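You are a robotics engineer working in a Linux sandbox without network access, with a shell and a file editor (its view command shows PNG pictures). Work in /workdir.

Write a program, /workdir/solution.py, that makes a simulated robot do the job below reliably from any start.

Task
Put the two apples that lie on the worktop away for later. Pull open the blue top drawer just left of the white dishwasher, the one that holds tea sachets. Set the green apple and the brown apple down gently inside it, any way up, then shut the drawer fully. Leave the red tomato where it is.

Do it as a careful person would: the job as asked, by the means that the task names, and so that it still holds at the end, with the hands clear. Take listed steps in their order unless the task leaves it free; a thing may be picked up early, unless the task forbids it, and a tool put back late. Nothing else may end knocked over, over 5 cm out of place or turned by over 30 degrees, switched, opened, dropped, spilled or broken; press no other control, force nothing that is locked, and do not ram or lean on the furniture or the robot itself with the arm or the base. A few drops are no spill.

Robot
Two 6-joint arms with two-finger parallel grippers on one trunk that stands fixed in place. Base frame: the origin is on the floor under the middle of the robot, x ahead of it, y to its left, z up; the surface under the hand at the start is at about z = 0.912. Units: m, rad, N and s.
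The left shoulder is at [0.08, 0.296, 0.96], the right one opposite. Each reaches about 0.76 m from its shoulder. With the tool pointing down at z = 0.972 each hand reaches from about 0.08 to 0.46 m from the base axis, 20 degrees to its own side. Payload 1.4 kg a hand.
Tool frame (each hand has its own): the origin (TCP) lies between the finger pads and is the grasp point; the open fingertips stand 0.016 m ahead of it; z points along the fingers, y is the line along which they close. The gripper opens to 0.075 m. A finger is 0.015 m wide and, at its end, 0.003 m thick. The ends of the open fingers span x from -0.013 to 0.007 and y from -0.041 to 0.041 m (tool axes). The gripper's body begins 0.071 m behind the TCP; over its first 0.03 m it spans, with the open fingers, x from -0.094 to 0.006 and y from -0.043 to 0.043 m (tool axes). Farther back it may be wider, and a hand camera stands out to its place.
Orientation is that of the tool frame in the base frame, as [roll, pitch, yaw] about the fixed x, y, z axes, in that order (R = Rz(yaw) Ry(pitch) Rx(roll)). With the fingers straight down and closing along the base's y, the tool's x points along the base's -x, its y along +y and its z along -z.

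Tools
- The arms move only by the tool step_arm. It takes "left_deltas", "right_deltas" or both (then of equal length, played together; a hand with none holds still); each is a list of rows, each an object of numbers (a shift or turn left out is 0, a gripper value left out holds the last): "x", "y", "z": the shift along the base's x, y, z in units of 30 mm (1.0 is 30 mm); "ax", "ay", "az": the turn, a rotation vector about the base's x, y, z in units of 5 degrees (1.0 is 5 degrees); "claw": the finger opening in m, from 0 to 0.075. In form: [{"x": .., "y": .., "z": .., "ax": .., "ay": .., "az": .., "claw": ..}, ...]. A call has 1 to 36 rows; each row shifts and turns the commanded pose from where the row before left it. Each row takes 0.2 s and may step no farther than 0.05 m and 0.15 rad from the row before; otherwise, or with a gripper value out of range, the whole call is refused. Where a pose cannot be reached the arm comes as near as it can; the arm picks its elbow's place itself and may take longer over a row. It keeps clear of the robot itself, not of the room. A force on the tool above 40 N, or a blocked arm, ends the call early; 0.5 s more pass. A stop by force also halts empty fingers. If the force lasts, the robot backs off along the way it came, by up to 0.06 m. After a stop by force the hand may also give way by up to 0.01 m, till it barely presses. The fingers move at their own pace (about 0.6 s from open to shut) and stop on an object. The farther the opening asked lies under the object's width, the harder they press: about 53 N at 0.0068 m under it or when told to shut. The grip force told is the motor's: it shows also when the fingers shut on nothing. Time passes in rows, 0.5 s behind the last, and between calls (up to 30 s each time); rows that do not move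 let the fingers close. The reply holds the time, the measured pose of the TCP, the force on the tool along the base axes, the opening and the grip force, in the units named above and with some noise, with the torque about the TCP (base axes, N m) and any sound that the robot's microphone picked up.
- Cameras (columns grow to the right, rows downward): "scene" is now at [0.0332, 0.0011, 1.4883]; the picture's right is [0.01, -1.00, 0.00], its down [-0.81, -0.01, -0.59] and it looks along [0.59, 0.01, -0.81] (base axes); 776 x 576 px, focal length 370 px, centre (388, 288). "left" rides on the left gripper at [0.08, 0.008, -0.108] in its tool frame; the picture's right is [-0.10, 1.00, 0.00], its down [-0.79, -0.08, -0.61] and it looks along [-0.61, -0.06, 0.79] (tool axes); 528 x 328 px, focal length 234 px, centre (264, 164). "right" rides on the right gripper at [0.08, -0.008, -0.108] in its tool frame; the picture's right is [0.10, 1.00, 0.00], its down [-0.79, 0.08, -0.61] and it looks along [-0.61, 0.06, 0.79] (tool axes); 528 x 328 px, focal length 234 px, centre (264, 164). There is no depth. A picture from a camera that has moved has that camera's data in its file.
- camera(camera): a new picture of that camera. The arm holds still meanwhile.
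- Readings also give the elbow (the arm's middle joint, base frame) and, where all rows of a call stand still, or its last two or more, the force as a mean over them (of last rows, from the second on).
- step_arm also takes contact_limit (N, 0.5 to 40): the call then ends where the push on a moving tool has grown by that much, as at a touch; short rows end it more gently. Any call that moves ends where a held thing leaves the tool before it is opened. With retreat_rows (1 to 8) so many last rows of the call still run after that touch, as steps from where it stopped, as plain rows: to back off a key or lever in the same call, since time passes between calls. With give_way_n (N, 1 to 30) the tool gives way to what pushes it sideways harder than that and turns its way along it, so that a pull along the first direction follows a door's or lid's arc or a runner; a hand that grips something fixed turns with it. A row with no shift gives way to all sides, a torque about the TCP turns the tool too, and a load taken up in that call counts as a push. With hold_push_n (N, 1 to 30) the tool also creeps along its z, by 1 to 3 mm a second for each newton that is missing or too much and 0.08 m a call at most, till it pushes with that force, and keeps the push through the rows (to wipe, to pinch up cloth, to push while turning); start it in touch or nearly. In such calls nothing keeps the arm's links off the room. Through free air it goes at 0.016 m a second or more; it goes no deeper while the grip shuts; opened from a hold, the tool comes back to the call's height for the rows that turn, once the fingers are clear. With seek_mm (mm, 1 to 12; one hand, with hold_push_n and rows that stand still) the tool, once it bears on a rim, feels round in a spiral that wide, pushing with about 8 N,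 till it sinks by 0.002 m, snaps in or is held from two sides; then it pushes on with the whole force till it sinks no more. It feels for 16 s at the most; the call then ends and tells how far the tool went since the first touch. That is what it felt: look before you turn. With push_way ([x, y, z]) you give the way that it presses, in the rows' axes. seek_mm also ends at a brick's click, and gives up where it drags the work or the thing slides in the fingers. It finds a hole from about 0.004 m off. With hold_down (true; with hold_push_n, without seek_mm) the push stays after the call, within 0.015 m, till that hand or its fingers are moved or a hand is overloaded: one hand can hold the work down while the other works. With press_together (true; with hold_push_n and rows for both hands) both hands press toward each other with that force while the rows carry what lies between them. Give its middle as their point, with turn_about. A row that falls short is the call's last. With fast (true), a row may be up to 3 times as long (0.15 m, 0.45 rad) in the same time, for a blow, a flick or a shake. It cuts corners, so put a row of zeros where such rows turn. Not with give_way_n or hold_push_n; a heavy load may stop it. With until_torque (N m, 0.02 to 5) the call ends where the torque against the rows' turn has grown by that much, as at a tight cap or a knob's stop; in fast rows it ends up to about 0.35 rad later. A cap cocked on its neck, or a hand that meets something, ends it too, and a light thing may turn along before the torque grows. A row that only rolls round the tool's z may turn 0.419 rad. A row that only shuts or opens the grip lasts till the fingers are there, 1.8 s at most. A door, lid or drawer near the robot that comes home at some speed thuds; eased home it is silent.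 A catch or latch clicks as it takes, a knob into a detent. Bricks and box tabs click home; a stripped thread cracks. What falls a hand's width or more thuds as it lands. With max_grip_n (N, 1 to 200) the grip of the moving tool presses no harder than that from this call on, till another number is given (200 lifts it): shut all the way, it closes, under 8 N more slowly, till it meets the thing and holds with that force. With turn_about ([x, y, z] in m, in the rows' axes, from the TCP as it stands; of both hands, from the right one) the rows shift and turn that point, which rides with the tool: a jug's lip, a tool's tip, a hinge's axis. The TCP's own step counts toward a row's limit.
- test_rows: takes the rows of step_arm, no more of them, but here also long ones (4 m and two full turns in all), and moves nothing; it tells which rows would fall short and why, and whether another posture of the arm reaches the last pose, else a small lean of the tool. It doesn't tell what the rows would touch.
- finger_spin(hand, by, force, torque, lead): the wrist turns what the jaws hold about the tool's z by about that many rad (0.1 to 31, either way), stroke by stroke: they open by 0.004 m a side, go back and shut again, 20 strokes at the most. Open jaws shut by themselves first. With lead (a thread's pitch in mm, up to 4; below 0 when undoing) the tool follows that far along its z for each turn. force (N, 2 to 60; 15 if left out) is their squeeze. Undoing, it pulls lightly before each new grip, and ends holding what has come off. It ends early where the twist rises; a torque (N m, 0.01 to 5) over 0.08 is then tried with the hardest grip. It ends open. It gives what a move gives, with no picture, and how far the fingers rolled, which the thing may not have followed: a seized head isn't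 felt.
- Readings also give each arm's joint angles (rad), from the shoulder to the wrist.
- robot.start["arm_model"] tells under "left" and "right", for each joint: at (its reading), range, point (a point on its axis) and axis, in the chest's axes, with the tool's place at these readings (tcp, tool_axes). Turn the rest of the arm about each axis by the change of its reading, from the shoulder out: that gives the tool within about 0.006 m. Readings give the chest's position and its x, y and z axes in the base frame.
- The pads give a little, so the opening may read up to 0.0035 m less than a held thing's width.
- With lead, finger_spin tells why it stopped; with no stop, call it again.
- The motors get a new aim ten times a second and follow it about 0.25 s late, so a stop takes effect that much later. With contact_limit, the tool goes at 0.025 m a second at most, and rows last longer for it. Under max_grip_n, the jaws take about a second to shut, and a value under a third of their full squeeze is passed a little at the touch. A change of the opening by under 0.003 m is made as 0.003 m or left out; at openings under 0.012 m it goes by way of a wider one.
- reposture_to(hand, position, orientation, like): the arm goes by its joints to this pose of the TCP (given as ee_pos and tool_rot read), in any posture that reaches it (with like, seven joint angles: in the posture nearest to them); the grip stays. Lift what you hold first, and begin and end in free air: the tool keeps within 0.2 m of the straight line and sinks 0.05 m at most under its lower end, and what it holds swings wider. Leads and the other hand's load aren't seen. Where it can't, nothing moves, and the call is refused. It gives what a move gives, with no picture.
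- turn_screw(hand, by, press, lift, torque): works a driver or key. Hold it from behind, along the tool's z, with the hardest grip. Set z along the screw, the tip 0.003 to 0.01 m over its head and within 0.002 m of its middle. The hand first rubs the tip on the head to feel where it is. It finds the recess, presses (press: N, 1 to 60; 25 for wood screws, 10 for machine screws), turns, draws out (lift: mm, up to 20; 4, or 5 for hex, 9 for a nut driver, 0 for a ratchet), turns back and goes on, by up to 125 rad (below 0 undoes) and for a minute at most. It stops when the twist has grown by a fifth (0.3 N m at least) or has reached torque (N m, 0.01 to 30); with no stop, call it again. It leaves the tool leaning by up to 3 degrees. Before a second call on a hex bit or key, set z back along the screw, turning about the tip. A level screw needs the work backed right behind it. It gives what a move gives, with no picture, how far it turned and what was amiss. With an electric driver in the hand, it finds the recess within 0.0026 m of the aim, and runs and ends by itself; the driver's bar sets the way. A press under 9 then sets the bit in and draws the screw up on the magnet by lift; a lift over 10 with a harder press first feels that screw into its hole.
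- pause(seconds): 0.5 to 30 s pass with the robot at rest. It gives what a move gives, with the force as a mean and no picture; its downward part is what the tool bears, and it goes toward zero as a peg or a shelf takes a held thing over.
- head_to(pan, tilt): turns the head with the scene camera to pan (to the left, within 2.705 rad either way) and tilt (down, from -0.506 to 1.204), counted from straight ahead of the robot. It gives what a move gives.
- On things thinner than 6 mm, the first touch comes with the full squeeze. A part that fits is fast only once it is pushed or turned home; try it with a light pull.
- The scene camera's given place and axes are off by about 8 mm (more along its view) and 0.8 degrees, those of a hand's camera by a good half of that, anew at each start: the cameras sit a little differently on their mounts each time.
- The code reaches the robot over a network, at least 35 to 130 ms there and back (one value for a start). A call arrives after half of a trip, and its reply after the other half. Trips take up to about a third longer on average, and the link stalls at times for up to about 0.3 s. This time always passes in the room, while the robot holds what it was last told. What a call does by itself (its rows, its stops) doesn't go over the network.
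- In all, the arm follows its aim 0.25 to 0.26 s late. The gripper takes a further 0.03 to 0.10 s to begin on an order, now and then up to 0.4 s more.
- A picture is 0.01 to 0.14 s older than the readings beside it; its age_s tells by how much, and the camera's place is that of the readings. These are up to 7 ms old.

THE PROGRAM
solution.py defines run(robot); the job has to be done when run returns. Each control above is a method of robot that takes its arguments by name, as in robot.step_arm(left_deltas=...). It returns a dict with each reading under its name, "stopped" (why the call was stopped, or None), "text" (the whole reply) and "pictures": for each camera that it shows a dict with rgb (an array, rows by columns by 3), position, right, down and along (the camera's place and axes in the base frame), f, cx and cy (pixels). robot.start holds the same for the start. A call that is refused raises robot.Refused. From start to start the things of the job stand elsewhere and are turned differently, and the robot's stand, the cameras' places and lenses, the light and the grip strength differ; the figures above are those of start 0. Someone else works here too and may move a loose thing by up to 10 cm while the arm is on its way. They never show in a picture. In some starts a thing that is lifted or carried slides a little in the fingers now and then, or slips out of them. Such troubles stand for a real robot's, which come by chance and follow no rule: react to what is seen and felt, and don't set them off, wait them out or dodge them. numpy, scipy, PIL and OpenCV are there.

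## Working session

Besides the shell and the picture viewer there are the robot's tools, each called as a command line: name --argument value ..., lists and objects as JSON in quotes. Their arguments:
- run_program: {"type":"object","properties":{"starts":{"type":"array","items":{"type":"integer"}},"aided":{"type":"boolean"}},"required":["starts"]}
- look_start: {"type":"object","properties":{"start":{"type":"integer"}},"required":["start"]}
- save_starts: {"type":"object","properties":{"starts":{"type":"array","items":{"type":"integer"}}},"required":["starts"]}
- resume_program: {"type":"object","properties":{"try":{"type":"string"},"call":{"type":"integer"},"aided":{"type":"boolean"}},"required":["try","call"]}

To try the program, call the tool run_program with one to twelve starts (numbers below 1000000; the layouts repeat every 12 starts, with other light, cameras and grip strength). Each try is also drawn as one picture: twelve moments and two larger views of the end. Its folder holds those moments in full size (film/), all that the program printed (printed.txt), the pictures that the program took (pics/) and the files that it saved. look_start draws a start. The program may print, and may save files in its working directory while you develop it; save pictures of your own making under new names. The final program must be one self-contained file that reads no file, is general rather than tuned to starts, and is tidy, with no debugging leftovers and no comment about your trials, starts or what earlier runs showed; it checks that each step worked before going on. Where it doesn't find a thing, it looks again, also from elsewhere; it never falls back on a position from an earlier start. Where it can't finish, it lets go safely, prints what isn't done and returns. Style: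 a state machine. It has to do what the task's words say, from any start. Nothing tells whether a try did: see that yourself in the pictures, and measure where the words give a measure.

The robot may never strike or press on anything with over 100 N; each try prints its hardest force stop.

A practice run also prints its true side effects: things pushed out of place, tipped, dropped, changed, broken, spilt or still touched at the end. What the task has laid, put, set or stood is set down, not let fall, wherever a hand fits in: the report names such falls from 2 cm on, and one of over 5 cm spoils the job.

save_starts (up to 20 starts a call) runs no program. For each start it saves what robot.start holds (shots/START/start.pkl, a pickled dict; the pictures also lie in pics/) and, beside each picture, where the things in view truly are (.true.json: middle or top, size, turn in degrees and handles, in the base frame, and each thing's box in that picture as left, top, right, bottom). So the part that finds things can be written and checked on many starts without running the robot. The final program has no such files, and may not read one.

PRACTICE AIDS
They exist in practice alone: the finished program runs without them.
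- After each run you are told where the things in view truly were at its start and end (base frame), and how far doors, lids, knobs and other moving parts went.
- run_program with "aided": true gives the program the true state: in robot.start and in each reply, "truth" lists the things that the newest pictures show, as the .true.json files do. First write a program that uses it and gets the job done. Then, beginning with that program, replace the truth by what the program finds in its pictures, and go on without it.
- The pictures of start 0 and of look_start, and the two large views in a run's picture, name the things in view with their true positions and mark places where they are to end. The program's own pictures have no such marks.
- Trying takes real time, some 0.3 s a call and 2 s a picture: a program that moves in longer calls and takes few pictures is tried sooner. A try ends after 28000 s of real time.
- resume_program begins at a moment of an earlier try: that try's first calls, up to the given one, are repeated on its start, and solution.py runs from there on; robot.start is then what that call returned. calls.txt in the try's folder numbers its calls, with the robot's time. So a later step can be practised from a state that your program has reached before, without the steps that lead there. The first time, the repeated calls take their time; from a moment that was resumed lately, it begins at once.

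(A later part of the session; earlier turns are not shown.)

```bash
cd /workdir; ls; ls runs | tail -20; wc -l src/*.py dev/*.py; cat src/a_geom.py
```

```text
__pycache__
dev
pics
runs
shots
solution.py
src
start0
002_start2
003_start5
004_start0
005_start0
006_start0
007_start24
007_start25
007_start26
007_start29
007_start30
007_start34
008_start0
009_start11
009_start2
009_start5
009_start6
   209 src/a_geom.py
   216 src/b_vision.py
   252 src/c_things.py
   207 src/d_plan.py
   466 src/e_job.py
    12 dev/avg.py
    38 dev/fitedges.py
    61 dev/hooks.py
    31 dev/kin.py
    17 dev/lp.py
    15 dev/mont.py
    83 dev/sfm.py
  1350 dev/sol.py
    34 dev/t.py
    20 dev/t2.py
    19 dev/t3.py
    24 dev/t4.py
    18 dev/t5.py
    18 dev/t6.py
    27 dev/tk.py
    35 dev/util.py
    10 dev/x.py
    41 dev/xbase.py
  3203 total
"""Puts the two apples into the tea drawer and shuts it.

The job is a state machine (class Job, at the end). It rests on a model of the arms, a model of the
kitchen's fixed furniture whose place is found in the head camera's pictures, and on the hand cameras,
which guide the last part of every reach.

Kitchen axes: the origin is on the floor under the shut drawer's handle; `d` points into the cabinets,
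`l` to the left along them, `z` up. Units are m, rad, N and s.
"""
import cv2
import numpy as np
from scipy.ndimage import map_coordinates
from scipy.optimize import least_squares
from scipy.spatial.transform import Rotation

UP = np.array([0.0, 0.0, 1.0])
norm = np.linalg.norm


def unit(v):
    return v / norm(v, axis=-1, keepdims=True)


def turn(vector):
    return Rotation.from_rotvec(vector).as_matrix()


def turn_between(first, second):
    return Rotation.from_matrix(second @ first.T).as_rotvec()


def grid(*axes):
    """Every combination of the given values, as one flat array for each axis."""
    return [a.ravel() for a in np.meshgrid(*axes, indexing="ij")]


def degrees(first, last, step):
    return np.radians(np.arange(first, last + 1e-6, step))


def tool_axes(heading, dip, roll):
    """Orientation of a tool that points `dip` below the horizontal; at roll 0 its camera is underneath."""
    heading, dip, roll = np.broadcast_arrays(heading, dip, roll)
    z = np.stack([np.cos(heading) * np.cos(dip), np.sin(heading) * np.cos(dip), -np.sin(dip)], -1)
    x = np.stack([-np.cos(heading) * np.sin(dip), -np.sin(heading) * np.sin(dip), -np.cos(dip)], -1)
    x = np.cos(roll)[..., None] * x + np.sin(roll)[..., None] * np.cross(z, x)
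    return np.stack([x, np.cross(z, x), z], -1)


# ---------------------------------------------------------------------------------------------- arms

HANDS = ("left", "right")
MOUNT = {"left": np.array([0.06, 0.3, 0.96]), "right": np.array([0.06, -0.3, 0.96])}
SHOULDER_OUT, UPPER_ARM, FOREARM, FOREARM_BEND, WRIST = 0.02, 0.264, 0.2523, 0.2402, 0.0738
WRIST_TO_TCP = np.array([0.044, 0.0, 0.1666])
# Joints: swivel, shoulder, elbow, wrist pitch, wrist yaw, roll.
JOINT_LOW = np.array([-2.5, -1.5, 0.3, -1.536, -1.536, -2.059])
JOINT_HIGH = np.array([2.5, 2.05, 3.0, 1.536, 1.536, 2.059])
OPEN = 0.075
# The plate that carries the arms, the mast and the head: boxes in the base frame.
TRUNK = ((-0.076, 0.16, -0.423, 0.423, 0.84, 0.873), (-0.06, 0.02, -0.04, 0.04, 0.0, 1.5),
         (-0.08, 0.08, -0.09, 0.09, 1.42, 1.6))


def other(hand):
    return HANDS[1 - HANDS.index(hand)]


def joints_for(hand, position, axes):
    """Inverse kinematics. Gives the joints and how much farther the arm could still stretch."""
    wrist = position - axes @ WRIST_TO_TCP - MOUNT[hand]
    x, z = axes[..., 0], axes[..., 2]
    swivel = np.arctan2(wrist[..., 1], wrist[..., 0])
    out = np.stack([np.cos(swivel), np.sin(swivel), 0 * swivel], -1)
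    pitch = np.arctan2((z * out).sum(-1), z[..., 2]) % (2 * np.pi)
    yaw = np.arcsin(np.clip((z * np.cross(UP, out)).sum(-1), -1, 1))
    under = np.cos(pitch)[..., None] * out - np.sin(pitch)[..., None] * UP
    roll = np.arctan2((np.cross(under, x) * z).sum(-1), (under * x).sum(-1))
    far = np.hypot(wrist[..., 0], wrist[..., 1]) - SHOULDER_OUT - WRIST * np.sin(pitch)
    high = wrist[..., 2] - WRIST * np.cos(pitch)
    span = np.hypot(far, high)
    bend = np.arccos(np.clip((span ** 2 - UPPER_ARM ** 2 - FOREARM ** 2) / (2 * UPPER_ARM * FOREARM), -1, 1))
    shoulder = np.arctan2(far, high) - np.arctan2(FOREARM * np.sin(bend), UPPER_ARM + FOREARM * np.cos(bend))
    elbow = bend + FOREARM_BEND
    joints = np.stack([swivel, shoulder, elbow, pitch - shoulder - elbow, yaw, roll], -1)
    return joints, UPPER_ARM + FOREARM - span


def joint_room(joints):
    return np.minimum(joints - JOINT_LOW, JOINT_HIGH - joints).min(-1)


def links(hand, joints):
    """Forward kinematics: TCP, tool axes and the middles of the spheres that cover the arm."""
    swivel, shoulder, elbow, wrist_pitch, yaw, roll = np.moveaxis(joints[..., None], -2, 0)
    out = np.concatenate([np.cos(swivel), np.sin(swivel), 0 * swivel], -1)

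    def way(angle):
        return np.sin(angle) * out + np.cos(angle) * UP

    pitch = shoulder + elbow + wrist_pitch
    root = MOUNT[hand] + SHOULDER_OUT * out
    knee = root + UPPER_ARM * way(shoulder)
    hump = knee + 0.06 * way(shoulder + elbow - np.pi / 2)
    joint = knee + FOREARM * way(shoulder + elbow - FOREARM_BEND)
    wrist = joint + WRIST * way(pitch)
    under = way(pitch + np.pi / 2)
    z = np.cos(yaw) * way(pitch) + np.sin(yaw) * np.cross(UP, out)
    x = np.cos(roll) * under + np.sin(roll) * np.cross(z, under)
    axes = np.stack([x, np.cross(z, x), z], -1)
    spheres = [root + (knee - root) * k for k in (0.35, 0.6, 0.8, 1.0)]
    spheres += [hump + (joint - hump) * k for k in (0.0, 0.2, 0.4, 0.6, 0.8, 1.0)]
    spheres += [joint - 0.045 * under, wrist - 0.065 * under, wrist - 0.03 * under]
    return wrist + axes @ WRIST_TO_TCP, axes, np.stack(spheres, -2)


ARM_RADII = np.array([0.04, 0.04, 0.05, 0.055, 0.055, 0.045, 0.04, 0.04, 0.04, 0.045, 0.04, 0.042, 0.036])


def hand_spheres(width):
    """Spheres (x, y, z, radius) in the tool frame that cover the fingers, the body and the camera."""
    spheres = []
    sections = ((0.014, -0.009, 0.003), (0.002, -0.018, 0.005), (-0.012, -0.027, 0.008), (-0.026, -0.037, 0.014),
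                (-0.04, -0.048, 0.022), (-0.053, -0.065, 0.027), (-0.066, -0.092, 0.03))
    for z, back, thick in sections:
        for x in np.linspace(back + 0.002, 0.005, 2 + int(-back / 0.025)):
            spheres += [(x, side * (width / 2 + thick - 0.002), z, 0.002) for side in (-1, 1)]
    spheres += [(x, y, -0.086, 0.016) for x in (-0.079, -0.044, -0.009) for y in (-0.03, 0.0, 0.03)]
    spheres += [(-0.044, 0.0, z, 0.034) for z in (-0.115, -0.14, -0.165)]
    spheres += [(x, 0.0, -0.113, 0.01) for x in (0.0, 0.017, 0.034, 0.051, 0.068)]
    spheres += [(0.087, 0.0, -0.114, 0.021)]
    return np.array(spheres)


def body(hand, joints, width, held=None):
    """Middles (base frame) and radii of all spheres of an arm, with what it holds as the last one."""
    tcp, axes, arm = links(hand, joints)
    spheres = hand_spheres(width)
    if held is not None:
        spheres = np.vstack([spheres, held])
    middles = tcp[..., None, :] + spheres[:, :3] @ np.swapaxes(axes, -1, -2)
    return np.concatenate([arm, middles], -2), np.concatenate([ARM_RADII, spheres[:, 3]])


# ------------------------------------------------------------------------------------------- kitchen

WORKTOP, WORKTOP_EDGE = 0.912, 0.016
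HANDLE = np.array([0.0, 0.0, 0.786])
FRONT, FRONT_TOP, FRONT_BOTTOM, FRONT_HALF = 0.028, 0.84, 0.727, 0.14
INSIDE_FRONT, INSIDE_HALF, INSIDE_FLOOR, WALL_TOP = 0.057, 0.11, 0.751, 0.825
APPLE_RADIUS, APPLE_MIDDLE = 0.033, 0.032

# Boxes: d from, d to, l from, l to, z from, z to.
FURNITURE = {
    "worktop": (WORKTOP_EDGE, 1.0, -3.0, 1.0, 0.873, WORKTOP),
    "board": (0.032, 1.0, -0.13, 0.13, 0.847, 0.873),
    "dishwasher": (0.005, 1.0, -3.0, -0.165, 0.0, 0.88),
    "cupboard": (-0.005, 1.0, -0.165, 1.0, 0.0, 0.69),
    "next drawer": (-0.005, 1.0, 0.15, 1.0, 0.0, 0.84),
    "frame": (0.045, 1.0, -0.17, 0.17, 0.0, 0.88),
    "pantry": (-0.64, -0.362, 0.042, 1.0, 0.0, 2.5),
    "pantry handle": (-0.585, -0.445, 0.003, 0.05, 1.203, 1.223),
    "fridge": (-1.5, -0.64, -0.05, 1.0, 0.0, 2.5),
    "side wall": (-1.0, 1.0, 0.5, 1.0, 0.0, 2.5),
    "back wall": (0.57, 1.0, -3.0, 1.0, 0.0, 2.5),
    "shelf": (0.28, 1.0, -0.48, 1.0, 1.23, 2.5),
    "microwave": (0.13, 1.0, 0.02, 1.0, 0.9, 1.22),
    "microwave corner": (0.04, 1.0, 0.25, 1.0, 0.9, 1.22),
    "toaster": (0.3, 1.0, -0.18, 0.05, 0.9, 1.12),
    "tap": (0.3, 1.0, -1.5, -0.95, 0.9, 1.4),
    "sink rim": (0.05, 1.0, -1.7, -0.79, 0.9, 0.928),
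    "table": (-1.5, -0.3, -3.0, -1.15, 0.0, 0.95),
}


def drawer_boxes(opening):
    """The drawer's parts when it stands open by so much."""
    front, back = FRONT - opening, 0.1
    return {
        "front": (front, front + 0.019, -FRONT_HALF, FRONT_HALF, FRONT_BOTTOM, FRONT_TOP),
        "inner front": (front, INSIDE_FRONT - opening, -0.12, 0.12, 0.74, WALL_TOP),
        "right wall": (front, back, -0.12, -INSIDE_HALF, 0.74, WALL_TOP),
        "left wall": (front, back, INSIDE_HALF, 0.12, 0.74, WALL_TOP),
        "floor": (front, back, -0.12, 0.12, 0.74, INSIDE_FLOOR),
        "handle": (front - 0.033, front, -0.055, 0.055, 0.781, 0.791),
    }


def box_distance(points, box):
    """Signed distance from points to a box."""
    gaps = [np.maximum(box[2 * k] - points[..., k], points[..., k] - box[2 * k + 1]) for k in range(3)]
    outside = np.sqrt(sum(np.maximum(g, 0) ** 2 for g in gaps))
    return outside + np.minimum(np.maximum(np.maximum(gaps[0], gaps[1]), gaps[2]), 0)


class Kitchen:
    """Where the kitchen lies in the base frame."""

    def __init__(self, x, y, heading):
        self.origin = np.array([x, y, 0.0])
        self.heading = heading
        self.axes = turn(heading * UP)
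        self.inward, self.leftward = self.axes[:, 0], self.axes[:, 1]

    def to_base(self, points):
        return np.asarray(points) @ self.axes.T + self.origin

    def from_base(self, points):
        return (points - self.origin) @ self.axes
```

```bash
cd /workdir; cat src/e_job.py
```

```text
# -------------------------------------------------------------------------------------------- moving

class Trouble(Exception):
    """A step did not work."""


class Rig:
    """The robot's arms and cameras. Moves start from the measured pose, so the joints' sag is carried along."""

    def __init__(self, robot):
        self.robot, self.readings = robot, robot.start
        self.mounting = {camera: np.zeros(6) for camera in HANDS + ("scene",)}
        self.mounting_fit = {}

    def pose(self, hand):
        return (np.array(self.readings[hand + "_ee_pos"]),
                Rotation.from_euler("xyz", self.readings[hand + "_tool_rot"]).as_matrix())

    def joints(self, hand):
        return joints_for(hand, *self.pose(hand))[0]

    def width(self, hand):
        return self.readings[hand + "_width"]

    def force(self, hand):
        return np.array(self.readings[hand + "_contact_force"])

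    def spheres(self, hand):
        return body(hand, self.joints(hand), self.width(hand))

    def step(self, hand, tcps, axes, **options):
        """Plays the steps between these poses as rows. Returns why the arm stopped early, or None."""
        rows = []
        for k in range(len(tcps) - 1):
            values = np.concatenate([(tcps[k + 1] - tcps[k]) / 0.03, np.degrees(turn_between(*axes[k:k + 2])) / 5])
            rows.append(dict(zip(("x", "y", "z", "ax", "ay", "az"), values.tolist())))
        for k in range(0, len(rows), 36):
            self.readings = self.robot.step_arm(**{hand + "_deltas": rows[k:k + 36]}, **options)
            if self.readings["stopped"]:
                return self.readings["stopped"]
        return None

    def straight(self, hand, tcp, axes=None, pace=0.015, **options):
        """Moves in a straight line, `pace` a row."""
        start, start_axes = self.pose(hand)
        twist = np.zeros(3) if axes is None else turn_between(start_axes, axes)
        count = int(max(norm(tcp - start) / pace, norm(twist) / 0.08)) + 1
        parts = np.linspace(0, 1, count + 1)[:, None]
        return self.step(hand, start + parts * (tcp - start), turn(parts * twist) @ start_axes, **options)

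    def shift(self, hand, by, **options):
        return self.straight(hand, self.pose(hand)[0] + by, **options)

    def reach(self, hand, tcp, axes, within=0.004, **options):
        """Moves in a straight line through free air, and then makes up for the joints' friction."""
        for _ in range(4):
            stopped = self.straight(hand, tcp, axes, **options)
            if stopped:
                raise Trouble(f"the {hand} arm was stopped: {stopped}")
            off = norm(self.pose(hand)[0] - tcp)
            if off < within:
                break
            if off > 0.035:
                raise Trouble(f"the {hand} arm fell short")

    def follow(self, hand, path, pace):
        """Follows a path in the joints, `pace` a row."""
        tcps, axes, _ = links(hand, path)
        turns = Rotation.from_matrix(axes[1:] @ np.swapaxes(axes[:-1], 1, 2)).magnitude()
        rows = np.maximum(norm(np.diff(tcps, axis=0), axis=-1) / pace, turns / 0.11)
        clock = np.concatenate([[0], np.cumsum(rows + 1e-6)])
        ticks = np.linspace(0, clock[-1], int(clock[-1]) + 2)
        tcps, axes, _ = links(hand, np.stack([np.interp(ticks, clock, joint) for joint in path.T], -1))
        stopped = self.step(hand, tcps, axes)
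        if stopped:
            raise Trouble(f"the {hand} arm was stopped: {stopped}")

    def claw(self, hand, width, **options):
        self.readings = self.robot.step_arm(**{hand + "_deltas": [{"claw": width}]}, **options)

    def head_to(self, pan, tilt):
        self.readings = self.robot.head_to(pan=float(pan), tilt=float(tilt))

    def picture(self, camera):
        """A new picture, with the camera's mounting error allowed for. A hand's camera is first tried on its fingers."""
        picture = Picture(self.robot.camera(camera=camera)["pictures"][camera])
        if camera == "scene":
            picture.screen = tuple(np.concatenate(part) for part in zip(*map(self.spheres, HANDS)))
        else:
            error, fit = hand_mounting(picture, *self.pose(camera), self.width(camera))
            fingers = camera, self.width(camera) > 0.05
            if fit > self.mounting_fit.get(fingers, 0.6):
                self.mounting[camera], self.mounting_fit[fingers] = error, fit
        picture.remount(self.mounting[camera])
        return picture


# ------------------------------------------------------------------------------------------- the job

HEAD = np.array([0.03, 0.0, 1.49])
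SURVEY_VIEWS = (((0.6, 1.05), (0.0, 0.7), (-0.6, 1.05)), ((-0.3, 0.85), (0.3, 0.85), (0.0, 1.15)))
APPLE_GRIP, HANDLE_GRIP = 30, 200  # N; the second is as hard as the fingers can
LEAST_APPLE_WIDTH, LEAST_BAR_WIDTH, MOST_BAR_WIDTH = 0.045, 0.003, 0.017
ROOMY, TIGHT = 0.007, -0.004  # merits: good enough, and the least that is tried
SHUT = 0.002
TRIES = {"open": 5, "green apple": 9, "brown apple": 9, "shut": 5}


class Job:
    """The state machine: each state is a method that takes one step and returns the next state.

    survey -> look -> decide, and from there one of
        take_handle -> pull_drawer -> look
        choose_hand -> pick -> carry -> set_down -> look
        take_handle -> push_drawer -> look
        finish
    A step that does not work raises Trouble and leads to recover."""

    def __init__(self, robot):
        self.rig = Rig(robot)
        self.kitchen = self.pull = self.gaze = None
        self.tries = dict.fromkeys(TRIES, 0)
        self.task = None
        # The drawer: how far it is open, and where the hand on its handle aims and reads to be.
        self.opening, self.aim, self.handle_offset = 0.0, 0.0, np.zeros(3)
        self.on_handle = False
        self.shut_view = self.open_view = None
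        # The fruit: middles on the worktop, and those in the drawer as they lie with it shut.
        self.fruit, self.stowed = {}, {}
        # The hand at work, and what it does with an apple.
        self.hand = self.source = self.goal = self.pick_axes = self.put_axes = None
        self.holding = self.into_drawer = False
        self.carry_setbacks = 0

    def run(self):
        state = self.survey
        while state is not None:
            try:
                state = state()
            except (Trouble, self.rig.robot.Refused) as trouble:
                print(f"{state.__name__}: {trouble}")
                state = self.finish if state in (self.survey, self.recover) else self.recover

    # ---- what the states share

    def space(self, hand, without=None, other_arm=True):
        middles = {**self.fruit, **{name: middle - self.opening * self.kitchen.inward
                                    for name, middle in self.stowed.items()}}
        balls = [np.append(middle, APPLE_RADIUS) for name, middle in middles.items() if name != without]
        if other_arm:
            spheres = np.column_stack(self.rig.spheres(other(hand)))
            balls += [*spheres[:len(ARM_RADII)], *(spheres[len(ARM_RADII)::2] + [0, 0, 0, 0.015])]
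        return Space(hand, self.kitchen, self.opening, balls)

    def travel(self, space, goal):
        path = route(space, self.rig.joints(space.hand), goal, self.rig.width(space.hand))
        if path is None:
            raise Trouble(f"there is no clear way for the {space.hand} arm")
        self.rig.follow(space.hand, path, 0.035)

    def park(self, hand):
        """Takes an arm out of the head camera's view of the worktop and the drawer."""
        if self.on_handle and hand == self.pull.hand:
            return
        space = self.space(hand)
        space.boxes["fruit"] = (WORKTOP_EDGE, 0.6, -0.8, 0.0, 0.9, WORKTOP + 0.07)
        worktop = grid(np.arange(0.05, 0.4, 0.08), np.arange(-0.75, -0.1, 0.08), [WORKTOP])
        drawer = grid(np.linspace(-self.opening, FRONT, 5), np.linspace(-FRONT_HALF, FRONT_HALF, 9), [HANDLE[2]])
        joints = self.rig.joints(hand)
        goal = rest_joints(space, joints, HEAD, self.kitchen.to_base(np.hstack([worktop, drawer]).T))
        if norm(goal - joints) > 0.1:
            self.travel(space, goal)

    def take_in(self, picture):
        """Notes where the head camera sees the drawer and the fruit."""
        gap = drawer_gap(picture, self.shut_view, self.kitchen)
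        opening = drawer_opening(picture, self.kitchen) if gap is None else gap
        if opening is not None:
            self.handle_offset = self.handle_offset + (opening - self.opening) * self.kitchen.inward * self.on_handle
            self.opening = opening
        self.fruit.update(fruit_on_worktop(picture, self.kitchen))
        if self.open_view is not None:
            for name, middle in apples_in_drawer(picture, self.opening, *self.open_view, self.kitchen).items():
                self.stowed[name] = middle + self.opening * self.kitchen.inward
        elif self.opening > self.pull.length - 0.03:
            self.open_view = picture, self.opening
        self.stowed = {name: middle for name, middle in self.stowed.items() if name not in self.fruit}

    def unseen(self):
        return [name for name in APPLES if name not in self.fruit and name not in self.stowed]

    def slide(self, aim, pace):
        """Moves the aim of the hand on the handle along the runners. Returns how far the drawer went."""
        hand, before = self.pull.hand, self.opening
        aims = np.linspace(self.aim, aim, int(abs(aim - self.aim) / pace - 1e-6) + 2)
        stopped = self.rig.step(hand, *map(np.array, zip(*map(self.pull.pose, aims))))
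        self.aim = aim
        self.opening = (self.kitchen.origin + self.handle_offset - self.rig.pose(hand)[0]) @ self.kitchen.inward
        if stopped or self.rig.width(hand) < LEAST_BAR_WIDTH:
            raise Trouble(stopped or "the handle slipped from the fingers")
        return abs(self.opening - before)

    def let_go_of_handle(self):
        hand = self.pull.hand
        tcp, axes = self.rig.pose(hand)
        self.on_handle = False
        self.rig.claw(hand, BAR_OPEN)
        self.handle_offset = tcp - self.pull.pose(self.opening)[0]
        unhooking = 0.15 * self.pull.side * axes[:, 1]
        self.rig.reach(hand, tcp + HANDLE_BACK_OFF * (unhooking - axes[:, 2]), axes, within=0.008, pace=0.008)

    def check_grip(self):
        if self.rig.width(self.hand) < LEAST_APPLE_WIDTH:
            raise Trouble(f"the {self.task} is not in the fingers")

    def lower_and_release(self, most):
        """Lowers the held apple in short steps till the hand sinks no more, then eases off and opens."""
        hand = self.hand
        heights, forces = [self.rig.pose(hand)[0][2]], [self.rig.force(hand)[2]]
        while True:
            stopped = self.rig.shift(hand, -0.005 * UP)
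            self.check_grip()
            heights.append(self.rig.pose(hand)[0][2])
            forces.append(self.rig.force(hand)[2])
            stalled = len(heights) > 3 and heights[-4] - heights[-1] < 0.004
            borne = len(heights) > 2 and heights[-3] - heights[-1] < 0.004 and forces[-1] - min(forces) > 12
            if stopped or stalled or borne:
                break
            if heights[0] - heights[-1] > most:
                raise Trouble(f"nothing bears the {self.task}")
        self.rig.shift(hand, 0.008 * UP)
        self.rig.claw(hand, OPEN)
        self.holding = False

    # ---- the states

    def survey(self):
        """Finds the kitchen, and plans the pull."""
        pictures = []
        for views in SURVEY_VIEWS:
            for view in views:
                self.rig.head_to(*view)
                pictures.append(self.rig.picture("scene"))
            kitchen, error, share = find_kitchen(pictures)
            if share > 0.6:
                break
        else:
            raise Trouble("the kitchen was not recognised")
        self.pull = max((Pull(Space(hand, kitchen, None, [])) for hand in HANDS), key=lambda pull: pull.length)
        if self.pull.length < 0.14:
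            raise Trouble("neither arm can pull the drawer far enough")
        self.kitchen, self.rig.mounting["scene"] = kitchen, error
        way = kitchen.to_base([0.05, -0.3, WORKTOP]) - HEAD
        self.gaze = np.array([np.arctan2(way[1], way[0]), np.arctan2(-way[2], np.hypot(*way[:2]))])
        self.rig.head_to(*self.gaze)
        return self.look

    def look(self):
        """Clears the view and looks; for an apple that does not show, again with the head turned."""
        for hand in HANDS:
            self.park(hand)
        picture = self.rig.picture("scene")
        self.shut_view = self.shut_view or picture
        self.fruit = {}
        self.take_in(picture)
        if self.unseen():
            for aside in ((-0.45, 0.1), (0.45, 0.1), (0.0, -0.2)):
                if self.unseen():
                    self.rig.head_to(*(self.gaze + aside))
                    self.take_in(self.rig.picture("scene"))
            self.rig.head_to(*self.gaze)
        return self.decide

    def decide(self):
        """Takes up the first step of the job that is not done and has tries left."""
        waiting = [name for name in APPLES if name in self.fruit and self.tries[name] < TRIES[name]]
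        may_pull = self.tries["open"] < TRIES["open"]
        if waiting and self.opening < self.pull.length - 0.03 and may_pull:
            self.task, state = "open", self.pull_drawer if self.on_handle else self.take_handle
        elif waiting and self.opening > 0.14:
            self.task, state = waiting[0], self.choose_hand
        elif self.opening > SHUT and self.tries["shut"] < TRIES["shut"]:
            self.task, state = "shut", self.push_drawer if self.on_handle else self.take_handle
        else:
            return self.finish
        self.tries[self.task] += 1
        return state

    def take_handle(self):
        hand = self.hand = self.pull.hand
        tcp, axes = self.pull.pose(self.opening)
        closing, ahead = axes[:, 1], axes[:, 2]
        stand_offs = (HANDLE_STAND_OFF, 0.03) if self.opening < 0.01 else (HANDLE_BACK_OFF,)
        self.rig.claw(hand, BAR_OPEN)
        self.travel(self.space(hand), joints_for(hand, tcp + self.handle_offset - stand_offs[0] * ahead, axes)[0])
        for stand_off in stand_offs:
            self.rig.reach(hand, tcp + self.handle_offset - stand_off * ahead, axes)
            shift = handle_shift(self.rig.picture(hand), self.kitchen, (tcp, axes), self.opening, self.handle_offset)
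            if shift is not None:
                self.handle_offset = self.handle_offset + shift * closing
        self.rig.reach(hand, tcp + self.handle_offset - 0.022 * ahead, axes, within=0.002)
        if self.rig.shift(hand, 0.032 * ahead, pace=0.005, contact_limit=10):
            self.rig.shift(hand, -0.003 * ahead)
        self.rig.claw(hand, 0.0, max_grip_n=HANDLE_GRIP)
        if not LEAST_BAR_WIDTH < self.rig.width(hand) < MOST_BAR_WIDTH:
            raise Trouble("the fingers missed the handle")
        self.on_handle, self.aim = True, self.opening
        self.handle_offset = self.rig.pose(hand)[0] - tcp
        return self.pull_drawer if self.task == "open" else self.push_drawer

    def pull_drawer(self):
        self.hand = self.pull.hand
        while self.opening < self.pull.length - 0.006:
            if self.aim > self.opening + 0.06:
                raise Trouble("the drawer does not come")
            self.slide(self.aim + min(0.05, self.pull.length - self.opening), 0.01)
        self.slide((self.aim + self.opening) / 2, 0.01)
        return self.look

    def choose_hand(self):
        """Chooses the hand for the apple. Where no hand serves both ends, one sets it down within the other's reach."""
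        spaces = {hand: self.space(hand, self.task, other_arm=False) for hand in HANDS}
        last = not any(name in self.fruit for name in APPLES if name != self.task)
        picks = {hand: pick_merits(spaces[hand], self.fruit[self.task])[1].max() for hand in HANDS}
        spots = {hand: drawer_spot(spaces[hand], self.opening, last) for hand in HANDS}
        busy = self.pull.hand if self.on_handle else None
        options = [(min(picks[hand], spots[hand][1], 0.015) - 0.004 * (hand == busy), hand, spots[hand][0], True)
                   for hand in HANDS]
        if max(option[0] for option in options) < ROOMY:
            for giver, taker in (HANDS, HANDS[::-1]):
                if picks[taker] < ROOMY and min(picks[giver], spots[taker][1]) > TIGHT:
                    spot, merit = relay_spot(spaces[giver], spaces[taker])
                    options.append((min(merit, spots[taker][1], 0.015) - 0.008, giver, spot, False))
        merit, self.hand, self.goal, self.into_drawer = max(options, key=lambda option: option[0])
        if merit < TIGHT:
            raise Trouble(f"no hand has room to take the {self.task} to the drawer")
        if self.hand == busy:
            self.let_go_of_handle()
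            self.park(self.hand)
        return self.pick

    def pick(self):
        """Closes in on the apple in stages, with a look by the hand's camera at each, and lifts it."""
        hand, middle = self.hand, self.fruit[self.task]
        space = self.space(hand, self.task)
        grips, merits = pick_merits(space, middle)
        puts, later = put_merits(space, self.goal)
        later = (np.minimum(later, 0.025) - (0.015 if self.into_drawer else 0.3) * tilt_between(grips, puts)).max(1)
        axes = grips[(np.minimum(merits, 0.03) + later - 0.01 * grips[:, 2, 2]).argmax()]
        ahead, offset = axes[:, 2], axes @ HELD
        self.rig.claw(hand, OPEN)
        self.travel(self.space(hand), joints_for(hand, middle - offset - PICK_STAND_OFF * ahead, axes)[0])
        for stand_off, leeway in ((PICK_STAND_OFF, 0.035), (0.045, 0.02), (0.022, 0.012)):
            self.rig.reach(hand, middle - offset - stand_off * ahead, axes, within=0.001 + 0.05 * stand_off)
            seen = apple_near(self.rig.picture(hand), self.kitchen, self.task, middle, leeway)
            if seen is None or norm(seen - middle) > leeway:
                raise Trouble(f"the {self.task} is not where it was")
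            middle = seen
        self.rig.reach(hand, middle - offset, axes, pace=0.008)
        self.rig.claw(hand, 0.0, max_grip_n=APPLE_GRIP)
        self.check_grip()
        self.holding, self.carry_setbacks, self.source = True, 0, self.fruit.pop(self.task)
        tcp, self.pick_axes = self.rig.pose(hand)
        self.rig.reach(hand, tcp + 0.035 * lifting_way(axes), axes, within=0.008)
        self.check_grip()
        return self.carry

    def carry(self):
        """Carries the apple low over the worktop, and leaves that only beside the drawer."""
        hand, start = self.hand, self.rig.joints(self.hand)
        self.fruit.update(fruit_on_worktop(self.rig.picture("scene"), self.kitchen))
        self.fruit.pop(self.task, None)
        space = self.space(hand)
        puts, merits = put_merits(space, self.goal)
        merits -= (0.008 if self.into_drawer else 0.3) * tilt_between(self.pick_axes[None], puts)[0]
        if not np.isfinite(merits.max()):
            raise Trouble("the place is out of reach")
        axes = self.put_axes = puts[merits.argmax()]
        hover = self.goal - axes @ HELD + hover_length(self.goal) * lifting_way(axes)
        stops = [start, joints_for(hand, hover, axes)[0]]
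        if self.into_drawer and self.kitchen.from_base(self.rig.pose(hand)[0])[1] < -INSIDE_HALF:
            corner = self.kitchen.to_base([0.04, -0.1, WORKTOP + APPLE_MIDDLE + 0.03])
            grips = apple_grips(hand, corner)
            merits = space.merit(corner - grips @ HELD, grips, [0], OPEN, held=HELD_BALL, resting=True)
            joints = joints_for(hand, corner - grips @ HELD, grips)[0]
            detour = norm(joints - stops[0], axis=-1) + norm(joints - stops[1], axis=-1)
            if merits.max() > ROOMY:
                stops.insert(1, joints[(np.minimum(merits, 0.025) - 0.02 * detour).argmax()])
        legs = [route(space, first, second, OPEN, HELD_BALL) for first, second in zip(stops, stops[1:])]
        if any(leg is None for leg in legs):
            raise Trouble(f"there is no clear way for the {self.task}")
        self.rig.follow(hand, np.vstack(legs), 0.02)
        self.rig.reach(hand, hover, axes, within=0.008)
        self.check_grip()
        return self.set_down

    def set_down(self):
        hand, axes = self.hand, self.put_axes
        tcp, way = self.goal - axes @ HELD, lifting_way(axes)
        self.rig.reach(hand, tcp + 0.025 * way, axes, within=0.006, pace=0.012)
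        self.rig.shift(hand, -0.012 * way, pace=0.006)
        self.lower_and_release(0.05)
        left_at = self.rig.pose(hand)[0]
        if self.into_drawer:
            self.stowed[self.task] = self.goal + self.opening * self.kitchen.inward
        else:
            self.fruit[self.task] = self.goal
        self.rig.shift(hand, 0.015 * UP, pace=0.008)
        self.rig.reach(hand, left_at + 0.06 * way, axes, within=0.01, pace=0.01)
        self.rig.reach(hand, tcp + max(hover_length(self.goal), 0.07) * way, axes, within=0.02)
        return self.look

    def push_drawer(self):
        """Eases the drawer home, presses it there, and lets go."""
        hand = self.hand = self.pull.hand
        while self.opening > 0.03:
            if self.aim < self.opening - 0.06:
                raise Trouble("the drawer does not go in")
            self.slide(self.aim - min(0.06, self.opening - 0.025), 0.012)
        sliding = -self.rig.force(hand) @ self.kitchen.inward
        press = min(max(sliding + 8, 12 + 8 * self.tries["shut"]), 33)
        while self.aim > -0.07:
            went = self.slide(self.aim - max(0.004, min(self.opening - 0.008, 0.012)), 0.004)
            if went < 0.0015 and -self.rig.force(hand) @ self.kitchen.inward > press:
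                break
        self.slide((self.aim + self.opening) / 2, 0.01)
        self.let_go_of_handle()
        return self.look

    def recover(self):
        """Brings the hand at work back into the clear. An apple that it cannot deliver goes back to where it was."""
        hand = self.hand
        if self.holding and self.rig.width(hand) > LEAST_APPLE_WIDTH:
            self.carry_setbacks += 1
            tcp, axes = self.rig.pose(hand)
            self.rig.straight(hand, tcp + hover_length(tcp) * lifting_way(axes))
            if self.carry_setbacks > 3:
                raise Trouble(f"the {self.task} could not be put anywhere")
            if self.carry_setbacks > 1:
                self.goal, self.into_drawer = self.source, False
            return self.carry
        self.holding = False
        if self.on_handle and hand == self.pull.hand and self.task in ("open", "shut"):
            self.let_go_of_handle()
        elif hand is not None:
            self.rig.claw(hand, OPEN if self.task in APPLES else BAR_OPEN)
            tcp, axes = self.rig.pose(hand)
            space = self.space(hand)
            ways = np.array([0 * UP, -axes[:, 2], lifting_way(axes), unit(UP - axes[:, 2])])
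            merits = space.merit(tcp + 0.05 * ways, np.array([axes] * len(ways)), [0], self.rig.width(hand))
            self.rig.straight(hand, tcp + 0.05 * ways[merits.argmax()], pace=0.01)
        return self.look

    def finish(self):
        """Lets go of whatever is still held, and says what is not done."""
        for name in APPLES:
            if name not in self.stowed:
                print(f"not done: the {name} is not in the drawer")
        if self.opening > SHUT:
            print("not done: the drawer is not shut")


def run(robot):
    Job(robot).run()
```

```bash
cd /workdir; cat src/d_plan.py
```

```text
# ------------------------------------------------------------------------------------------ planning

HELD = np.array([-0.005, 0.0, -0.002])  # where an apple's middle is held, in the tool frame
HELD_BALL = np.append(HELD, APPLE_RADIUS)
BAR_OPEN = 0.028  # the fingers' opening round the handle
AMPLE = 0.06  # clearances are not told apart beyond this
PICK_STAND_OFF, HANDLE_STAND_OFF, HANDLE_BACK_OFF = 0.09, 0.06, 0.035
FULL_PULL = 0.3


class Space:
    """What one arm has to keep clear of: furniture, the drawer, the robot itself, and balls (x, y, z, radius)."""

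    def __init__(self, hand, kitchen, opening, balls):
        self.hand, self.kitchen = hand, kitchen
        self.boxes = {**FURNITURE, **({} if opening is None else drawer_boxes(opening))}
        self.balls = np.array(balls, np.float32).reshape(-1, 4)

    def clearance(self, joints, width, held=None, resting=False):
        """The arm's least distance from anything. If `resting`, the fingertips may come near what lies under them."""
        middles, radii = body(self.hand, joints, width, held)
        middles, radii = middles.astype(np.float32), radii.astype(np.float32)
        tips = np.concatenate([0 * ARM_RADII, hand_spheres(width)[:, 2] > -0.03, [] if held is None else [1]])
        least = np.full(middles.shape[:-1], AMPLE, np.float32)
        for points, boxes in ((self.kitchen.from_base(middles).astype(np.float32), self.boxes),
                              (middles, dict(enumerate(TRUNK)))):
            low, high = points.reshape(-1, 3).min(0) - 2 * AMPLE, points.reshape(-1, 3).max(0) + 2 * AMPLE
            for name, box in boxes.items():
                if (low < box[1::2]).all() and (high > box[::2]).all():
                    leave = 0.04 * tips if resting and name in ("worktop", "floor") else 0
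                    least = np.minimum(least, box_distance(points, box) - radii + leave)
        for ball in self.balls:
            if (low < ball[:3]).all() and (high > ball[:3]).all():
                least = np.minimum(least, norm(middles - ball[:3], axis=-1) - radii - ball[3])
        for root, radius in ((MOUNT[self.hand] - 0.04 * UP, 0.05), (middles[..., :1, :], 0.04),
                             (middles[..., 1:2, :], 0.04)):
            own = norm(middles[..., 9:, :] - root, axis=-1) - radii[9:] - radius
            least[..., 9:] = np.minimum(least[..., 9:], own)
        return least.min(-1)

    def merit(self, tcp, axes, backs, width, **options):
        """For each pose, the least clearance there and at each of `backs` from it, less a little for cramped joints.

        It is minus infinity where the arm does not reach."""
        solved = [joints_for(self.hand, tcp + back, axes) for back in backs]
        room = np.min([joint_room(joints) for joints, _ in solved], 0)
        slack = np.min([slack for _, slack in solved], 0)
        reached = (room > 0.07) & (slack > 0.006)
        merit = np.full(reached.shape, -np.inf)
        if reached.any():
            merit[reached] = np.min([self.clearance(joints[reached], width, **options) for joints, _ in solved], 0)
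        return np.minimum(merit, 0.04) - 0.03 * np.maximum(0.25 - room, 0) - 0.2 * np.maximum(0.025 - slack, 0)


def route(space, start, goal, width, held=None):
    """A smooth path in the joints that keeps clear, or None. A held apple is kept low."""
    random = np.random.default_rng(0)
    count = int(np.clip(abs(goal - start).max() / 0.05, 16, 50))
    along = np.linspace(0, 1, count)[:, None]
    waves = np.sin(np.pi * along * [1, 2, 3])
    ends = space.clearance(np.array([start, goal]), width, held)
    needed = np.minimum(0.012, np.minimum(ends[0] + 0.1 * along[:, 0], ends[1] + 0.1 * along[::-1, 0]) - 0.004)
    wanted = 0.05 if held is None else 0.03
    for boldness in (0.15, 0.4, 0.8):
        mean, spread = np.zeros((3, 6)), boldness * np.array([[1.0], [0.5], [0.25]]) * np.ones(6)
        for _ in range(8):
            bends = mean + spread * random.standard_normal((70, 3, 6))
            bends[0] = mean
            paths = start + along * (goal - start) + waves @ bends
            clear = space.clearance(paths, width, held)
            tcp = links(space.hand, paths)[0]
            room = np.minimum(joint_room(paths), paths[..., 2] - 0.45)
            cramped = np.maximum(min(0.1, room[0, 0], room[0, -1]) - room, 0).max(1)
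            short = np.maximum(needed - clear, 0).max(1)
            cost = (norm(np.diff(paths, axis=1), axis=-1).sum(1) * 0.2 + norm(np.diff(tcp, axis=1), axis=-1).sum(1)
                    + 2000 * (np.maximum(wanted - clear, 0) ** 2).mean(1) + 100 * short + 20 * cramped)
            if held is not None:
                cost += 10 * np.maximum(tcp[..., 2] - WORKTOP - 0.065, 0).mean(1)
            order = cost.argsort()
            best = order[0]
            if best == 0 and clear[0].min() >= min(wanted, ends.min()) and cramped[0] == 0:
                break
            mean, spread = bends[best], 0.5 * spread + 0.4 * bends[order[:8]].std(0)
        if short[best] == 0 and cramped[best] < 0.03:
            return paths[best]
    return None


def rest_joints(space, joints, eye, watched):
    """A posture near `joints`, well clear of everything, that hides the watched points least from the eye."""
    swivel, shoulder, elbow, pitch = grid(np.arange(-1.8, 1.81, 0.2), [-0.9, -0.6, -0.3, 0.0],
                                          [1.4, 1.8, 2.2], [2.2, 2.6, 3.0])
    postures = np.stack([swivel, shoulder, elbow, pitch - shoulder - elbow, 0 * swivel, 0 * swivel], -1)
    postures = np.vstack([joints, postures[joint_room(postures) > 0.15]])
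    middles, radii = body(space.hand, postures, OPEN)
    hidden = np.array([screened(eye, watched, each, radii + 0.02).mean() for each in middles])
    cost = 10 * hidden + 60 * (AMPLE - space.clearance(postures, OPEN)) + 0.1 * norm(postures - joints, axis=-1)
    return postures[cost.argmin()]


def handle_grips(kitchen, tilt, slant, side):
    """Tool axes for a grip on the bar: tilted down about the bar, slanted along it, camera to one side."""
    ahead = np.cos(tilt)[:, None] * kitchen.inward - np.sin(tilt)[:, None] * UP
    closing = (np.sin(tilt)[:, None] * kitchen.inward + np.cos(tilt)[:, None] * UP) * side[:, None]
    fingers = np.cos(slant)[:, None] * ahead + np.sin(slant)[:, None] * kitchen.leftward
    return np.stack([np.cross(closing, fingers), closing, fingers], -1)


class Pull:
    """How far one hand can pull the drawer, and how its wrist turns on the way."""

    def __init__(self, space):
        tilt, slant, side, shift = grid(degrees(15, 70, 5), degrees(-35, 40, 5), [1, -1], [-0.012, 0.0])
        axes = handle_grips(space.kitchen, tilt, slant, side)
        openings = np.arange(0, FULL_PULL + 0.001, 0.02)
        change = np.hypot(tilt - tilt[:, None], slant - slant[:, None])
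        same = (side == side[:, None]) & (shift == shift[:, None])
        turning = np.where(same & (change < 0.13), 0.15 * change, np.inf)
        awkward = 0.002 * (tilt ** 2 + 2 * slant ** 2)
        total, sources, ends = None, [], []
        for opening in openings:
            tcp = space.kitchen.to_base(HANDLE + np.stack([0 * shift - opening, shift, 0 * shift], -1))
            merit = space.merit(tcp, axes, [0], 0.01)
            cost = np.where(merit > 0.012, 10 * (0.04 - merit) ** 2, np.inf) + awkward / len(openings)
            back = HANDLE_STAND_OFF if total is None else HANDLE_BACK_OFF
            free = space.merit(tcp, axes, [0, -back * axes[..., 2]], BAR_OPEN)
            free = np.where(free > 0.008, 0.04 - free, np.inf)
            if total is None:
                total = cost + free + 5 * awkward
            else:
                sources.append((total + turning).argmin(1))
                total = (total + turning).min(1) + cost
            ends.append(total + free - 2 * opening)
        last, grip = np.unravel_index(np.argmin(ends), np.shape(ends))
        grips = [grip]
        for source in sources[:last][::-1]:
            grips.insert(0, source[grips[0]])
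        self.hand, self.kitchen, self.shift, self.length = space.hand, space.kitchen, shift[grip], openings[last]
        self.openings, self.tilts, self.slants, self.side = openings[:last + 1], tilt[grips], slant[grips], side[grip]

    def pose(self, opening):
        """The TCP and the tool axes of the hand on the handle."""
        tilt, slant = (np.interp([opening], self.openings, angles) for angles in (self.tilts, self.slants))
        axes = handle_grips(self.kitchen, tilt, slant, np.array([self.side]))[0]
        return self.kitchen.to_base(HANDLE + [-opening, self.shift, 0]), axes


def apple_grips(hand, middle):
    """Tool axes worth trying for a grip on an apple there: the fingers close nearly level."""
    bearing = np.arctan2(*(middle - MOUNT[hand])[1::-1])
    heading, dip, roll = grid(degrees(-45, 45, 15), degrees(20, 85, 5), degrees(-105, 105, 15))
    axes = tool_axes(bearing + heading, dip, roll)
    return axes[abs(axes[:, 2, 1]) < 0.22]


def lifting_way(axes):
    """The way a hand leaves a place and comes to it with an apple: up, and a little back."""
    return unit(UP - 0.3 * axes[..., 2] * [1, 1, 0])


def hover_length(middle):
    """How far back along the lifting way an apple from there is at its carrying height."""
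    return max(0.035, WORKTOP + APPLE_MIDDLE - middle[2])


def pick_merits(space, middle):
    axes = apple_grips(space.hand, middle)
    backs = [0, -0.5 * PICK_STAND_OFF * axes[..., 2], -PICK_STAND_OFF * axes[..., 2], 0.035 * lifting_way(axes)]
    return axes, space.merit(middle - axes @ HELD, axes, backs, OPEN, resting=True)


def put_merits(space, middle):
    axes = apple_grips(space.hand, middle)
    backs = [part * hover_length(middle) * lifting_way(axes) for part in (0, 0.3, 1)]
    return axes, space.merit(middle - axes @ HELD, axes, backs, OPEN, held=HELD_BALL, resting=True)


def tilt_between(first, second):
    """By how much an apple taken with each of the first tool axes is tilted at each of the second."""
    return np.arccos(np.clip(first[:, 2] @ second[:, 2].T, -1, 1))


def drawer_spot(space, opening, last):
    """The best place for an apple in the drawer and its merit; unless it is the last, room is left for another."""
    d, l = grid(np.arange(INSIDE_FRONT - opening + 0.05, -0.02, 0.02), np.arange(-0.06, 0.061, 0.02))
    spots = space.kitchen.to_base(np.stack([d, l, INSIDE_FLOOR + APPLE_MIDDLE + 0 * d], -1))
    if not len(spots):
        return None, -np.inf
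    merits = np.array([put_merits(space, spot)[1].max() for spot in spots])
    if last:
        return spots[merits.argmax()], merits.max()
    apart = norm(spots - spots[:, None], axis=-1)
    pairs = np.minimum(np.minimum(merits, merits[:, None]), apart - 2 * APPLE_RADIUS - 0.015)
    first, second = np.unravel_index((pairs + 0.1 * (merits + merits[:, None])).argmax(), pairs.shape)
    farther = max(first, second, key=lambda k: norm(spots[k] - MOUNT[space.hand]))
    return spots[farther], pairs[first, second]


def relay_spot(giver, taker):
    """The best place on the worktop for one hand to leave an apple for the other, and its merit."""
    d, l = grid([0.06, 0.08, 0.11, 0.15], np.arange(-0.6, -0.05, 0.03))
    spots = giver.kitchen.to_base(np.stack([d, l, WORKTOP + APPLE_MIDDLE + 0 * d], -1))
    merits = np.array([min(put_merits(giver, spot)[1].max(), pick_merits(taker, spot)[1].max()) for spot in spots])
    best = (merits + 0.1 * np.minimum(d, 0.11)).argmax()
    return spots[best], merits[best]
```

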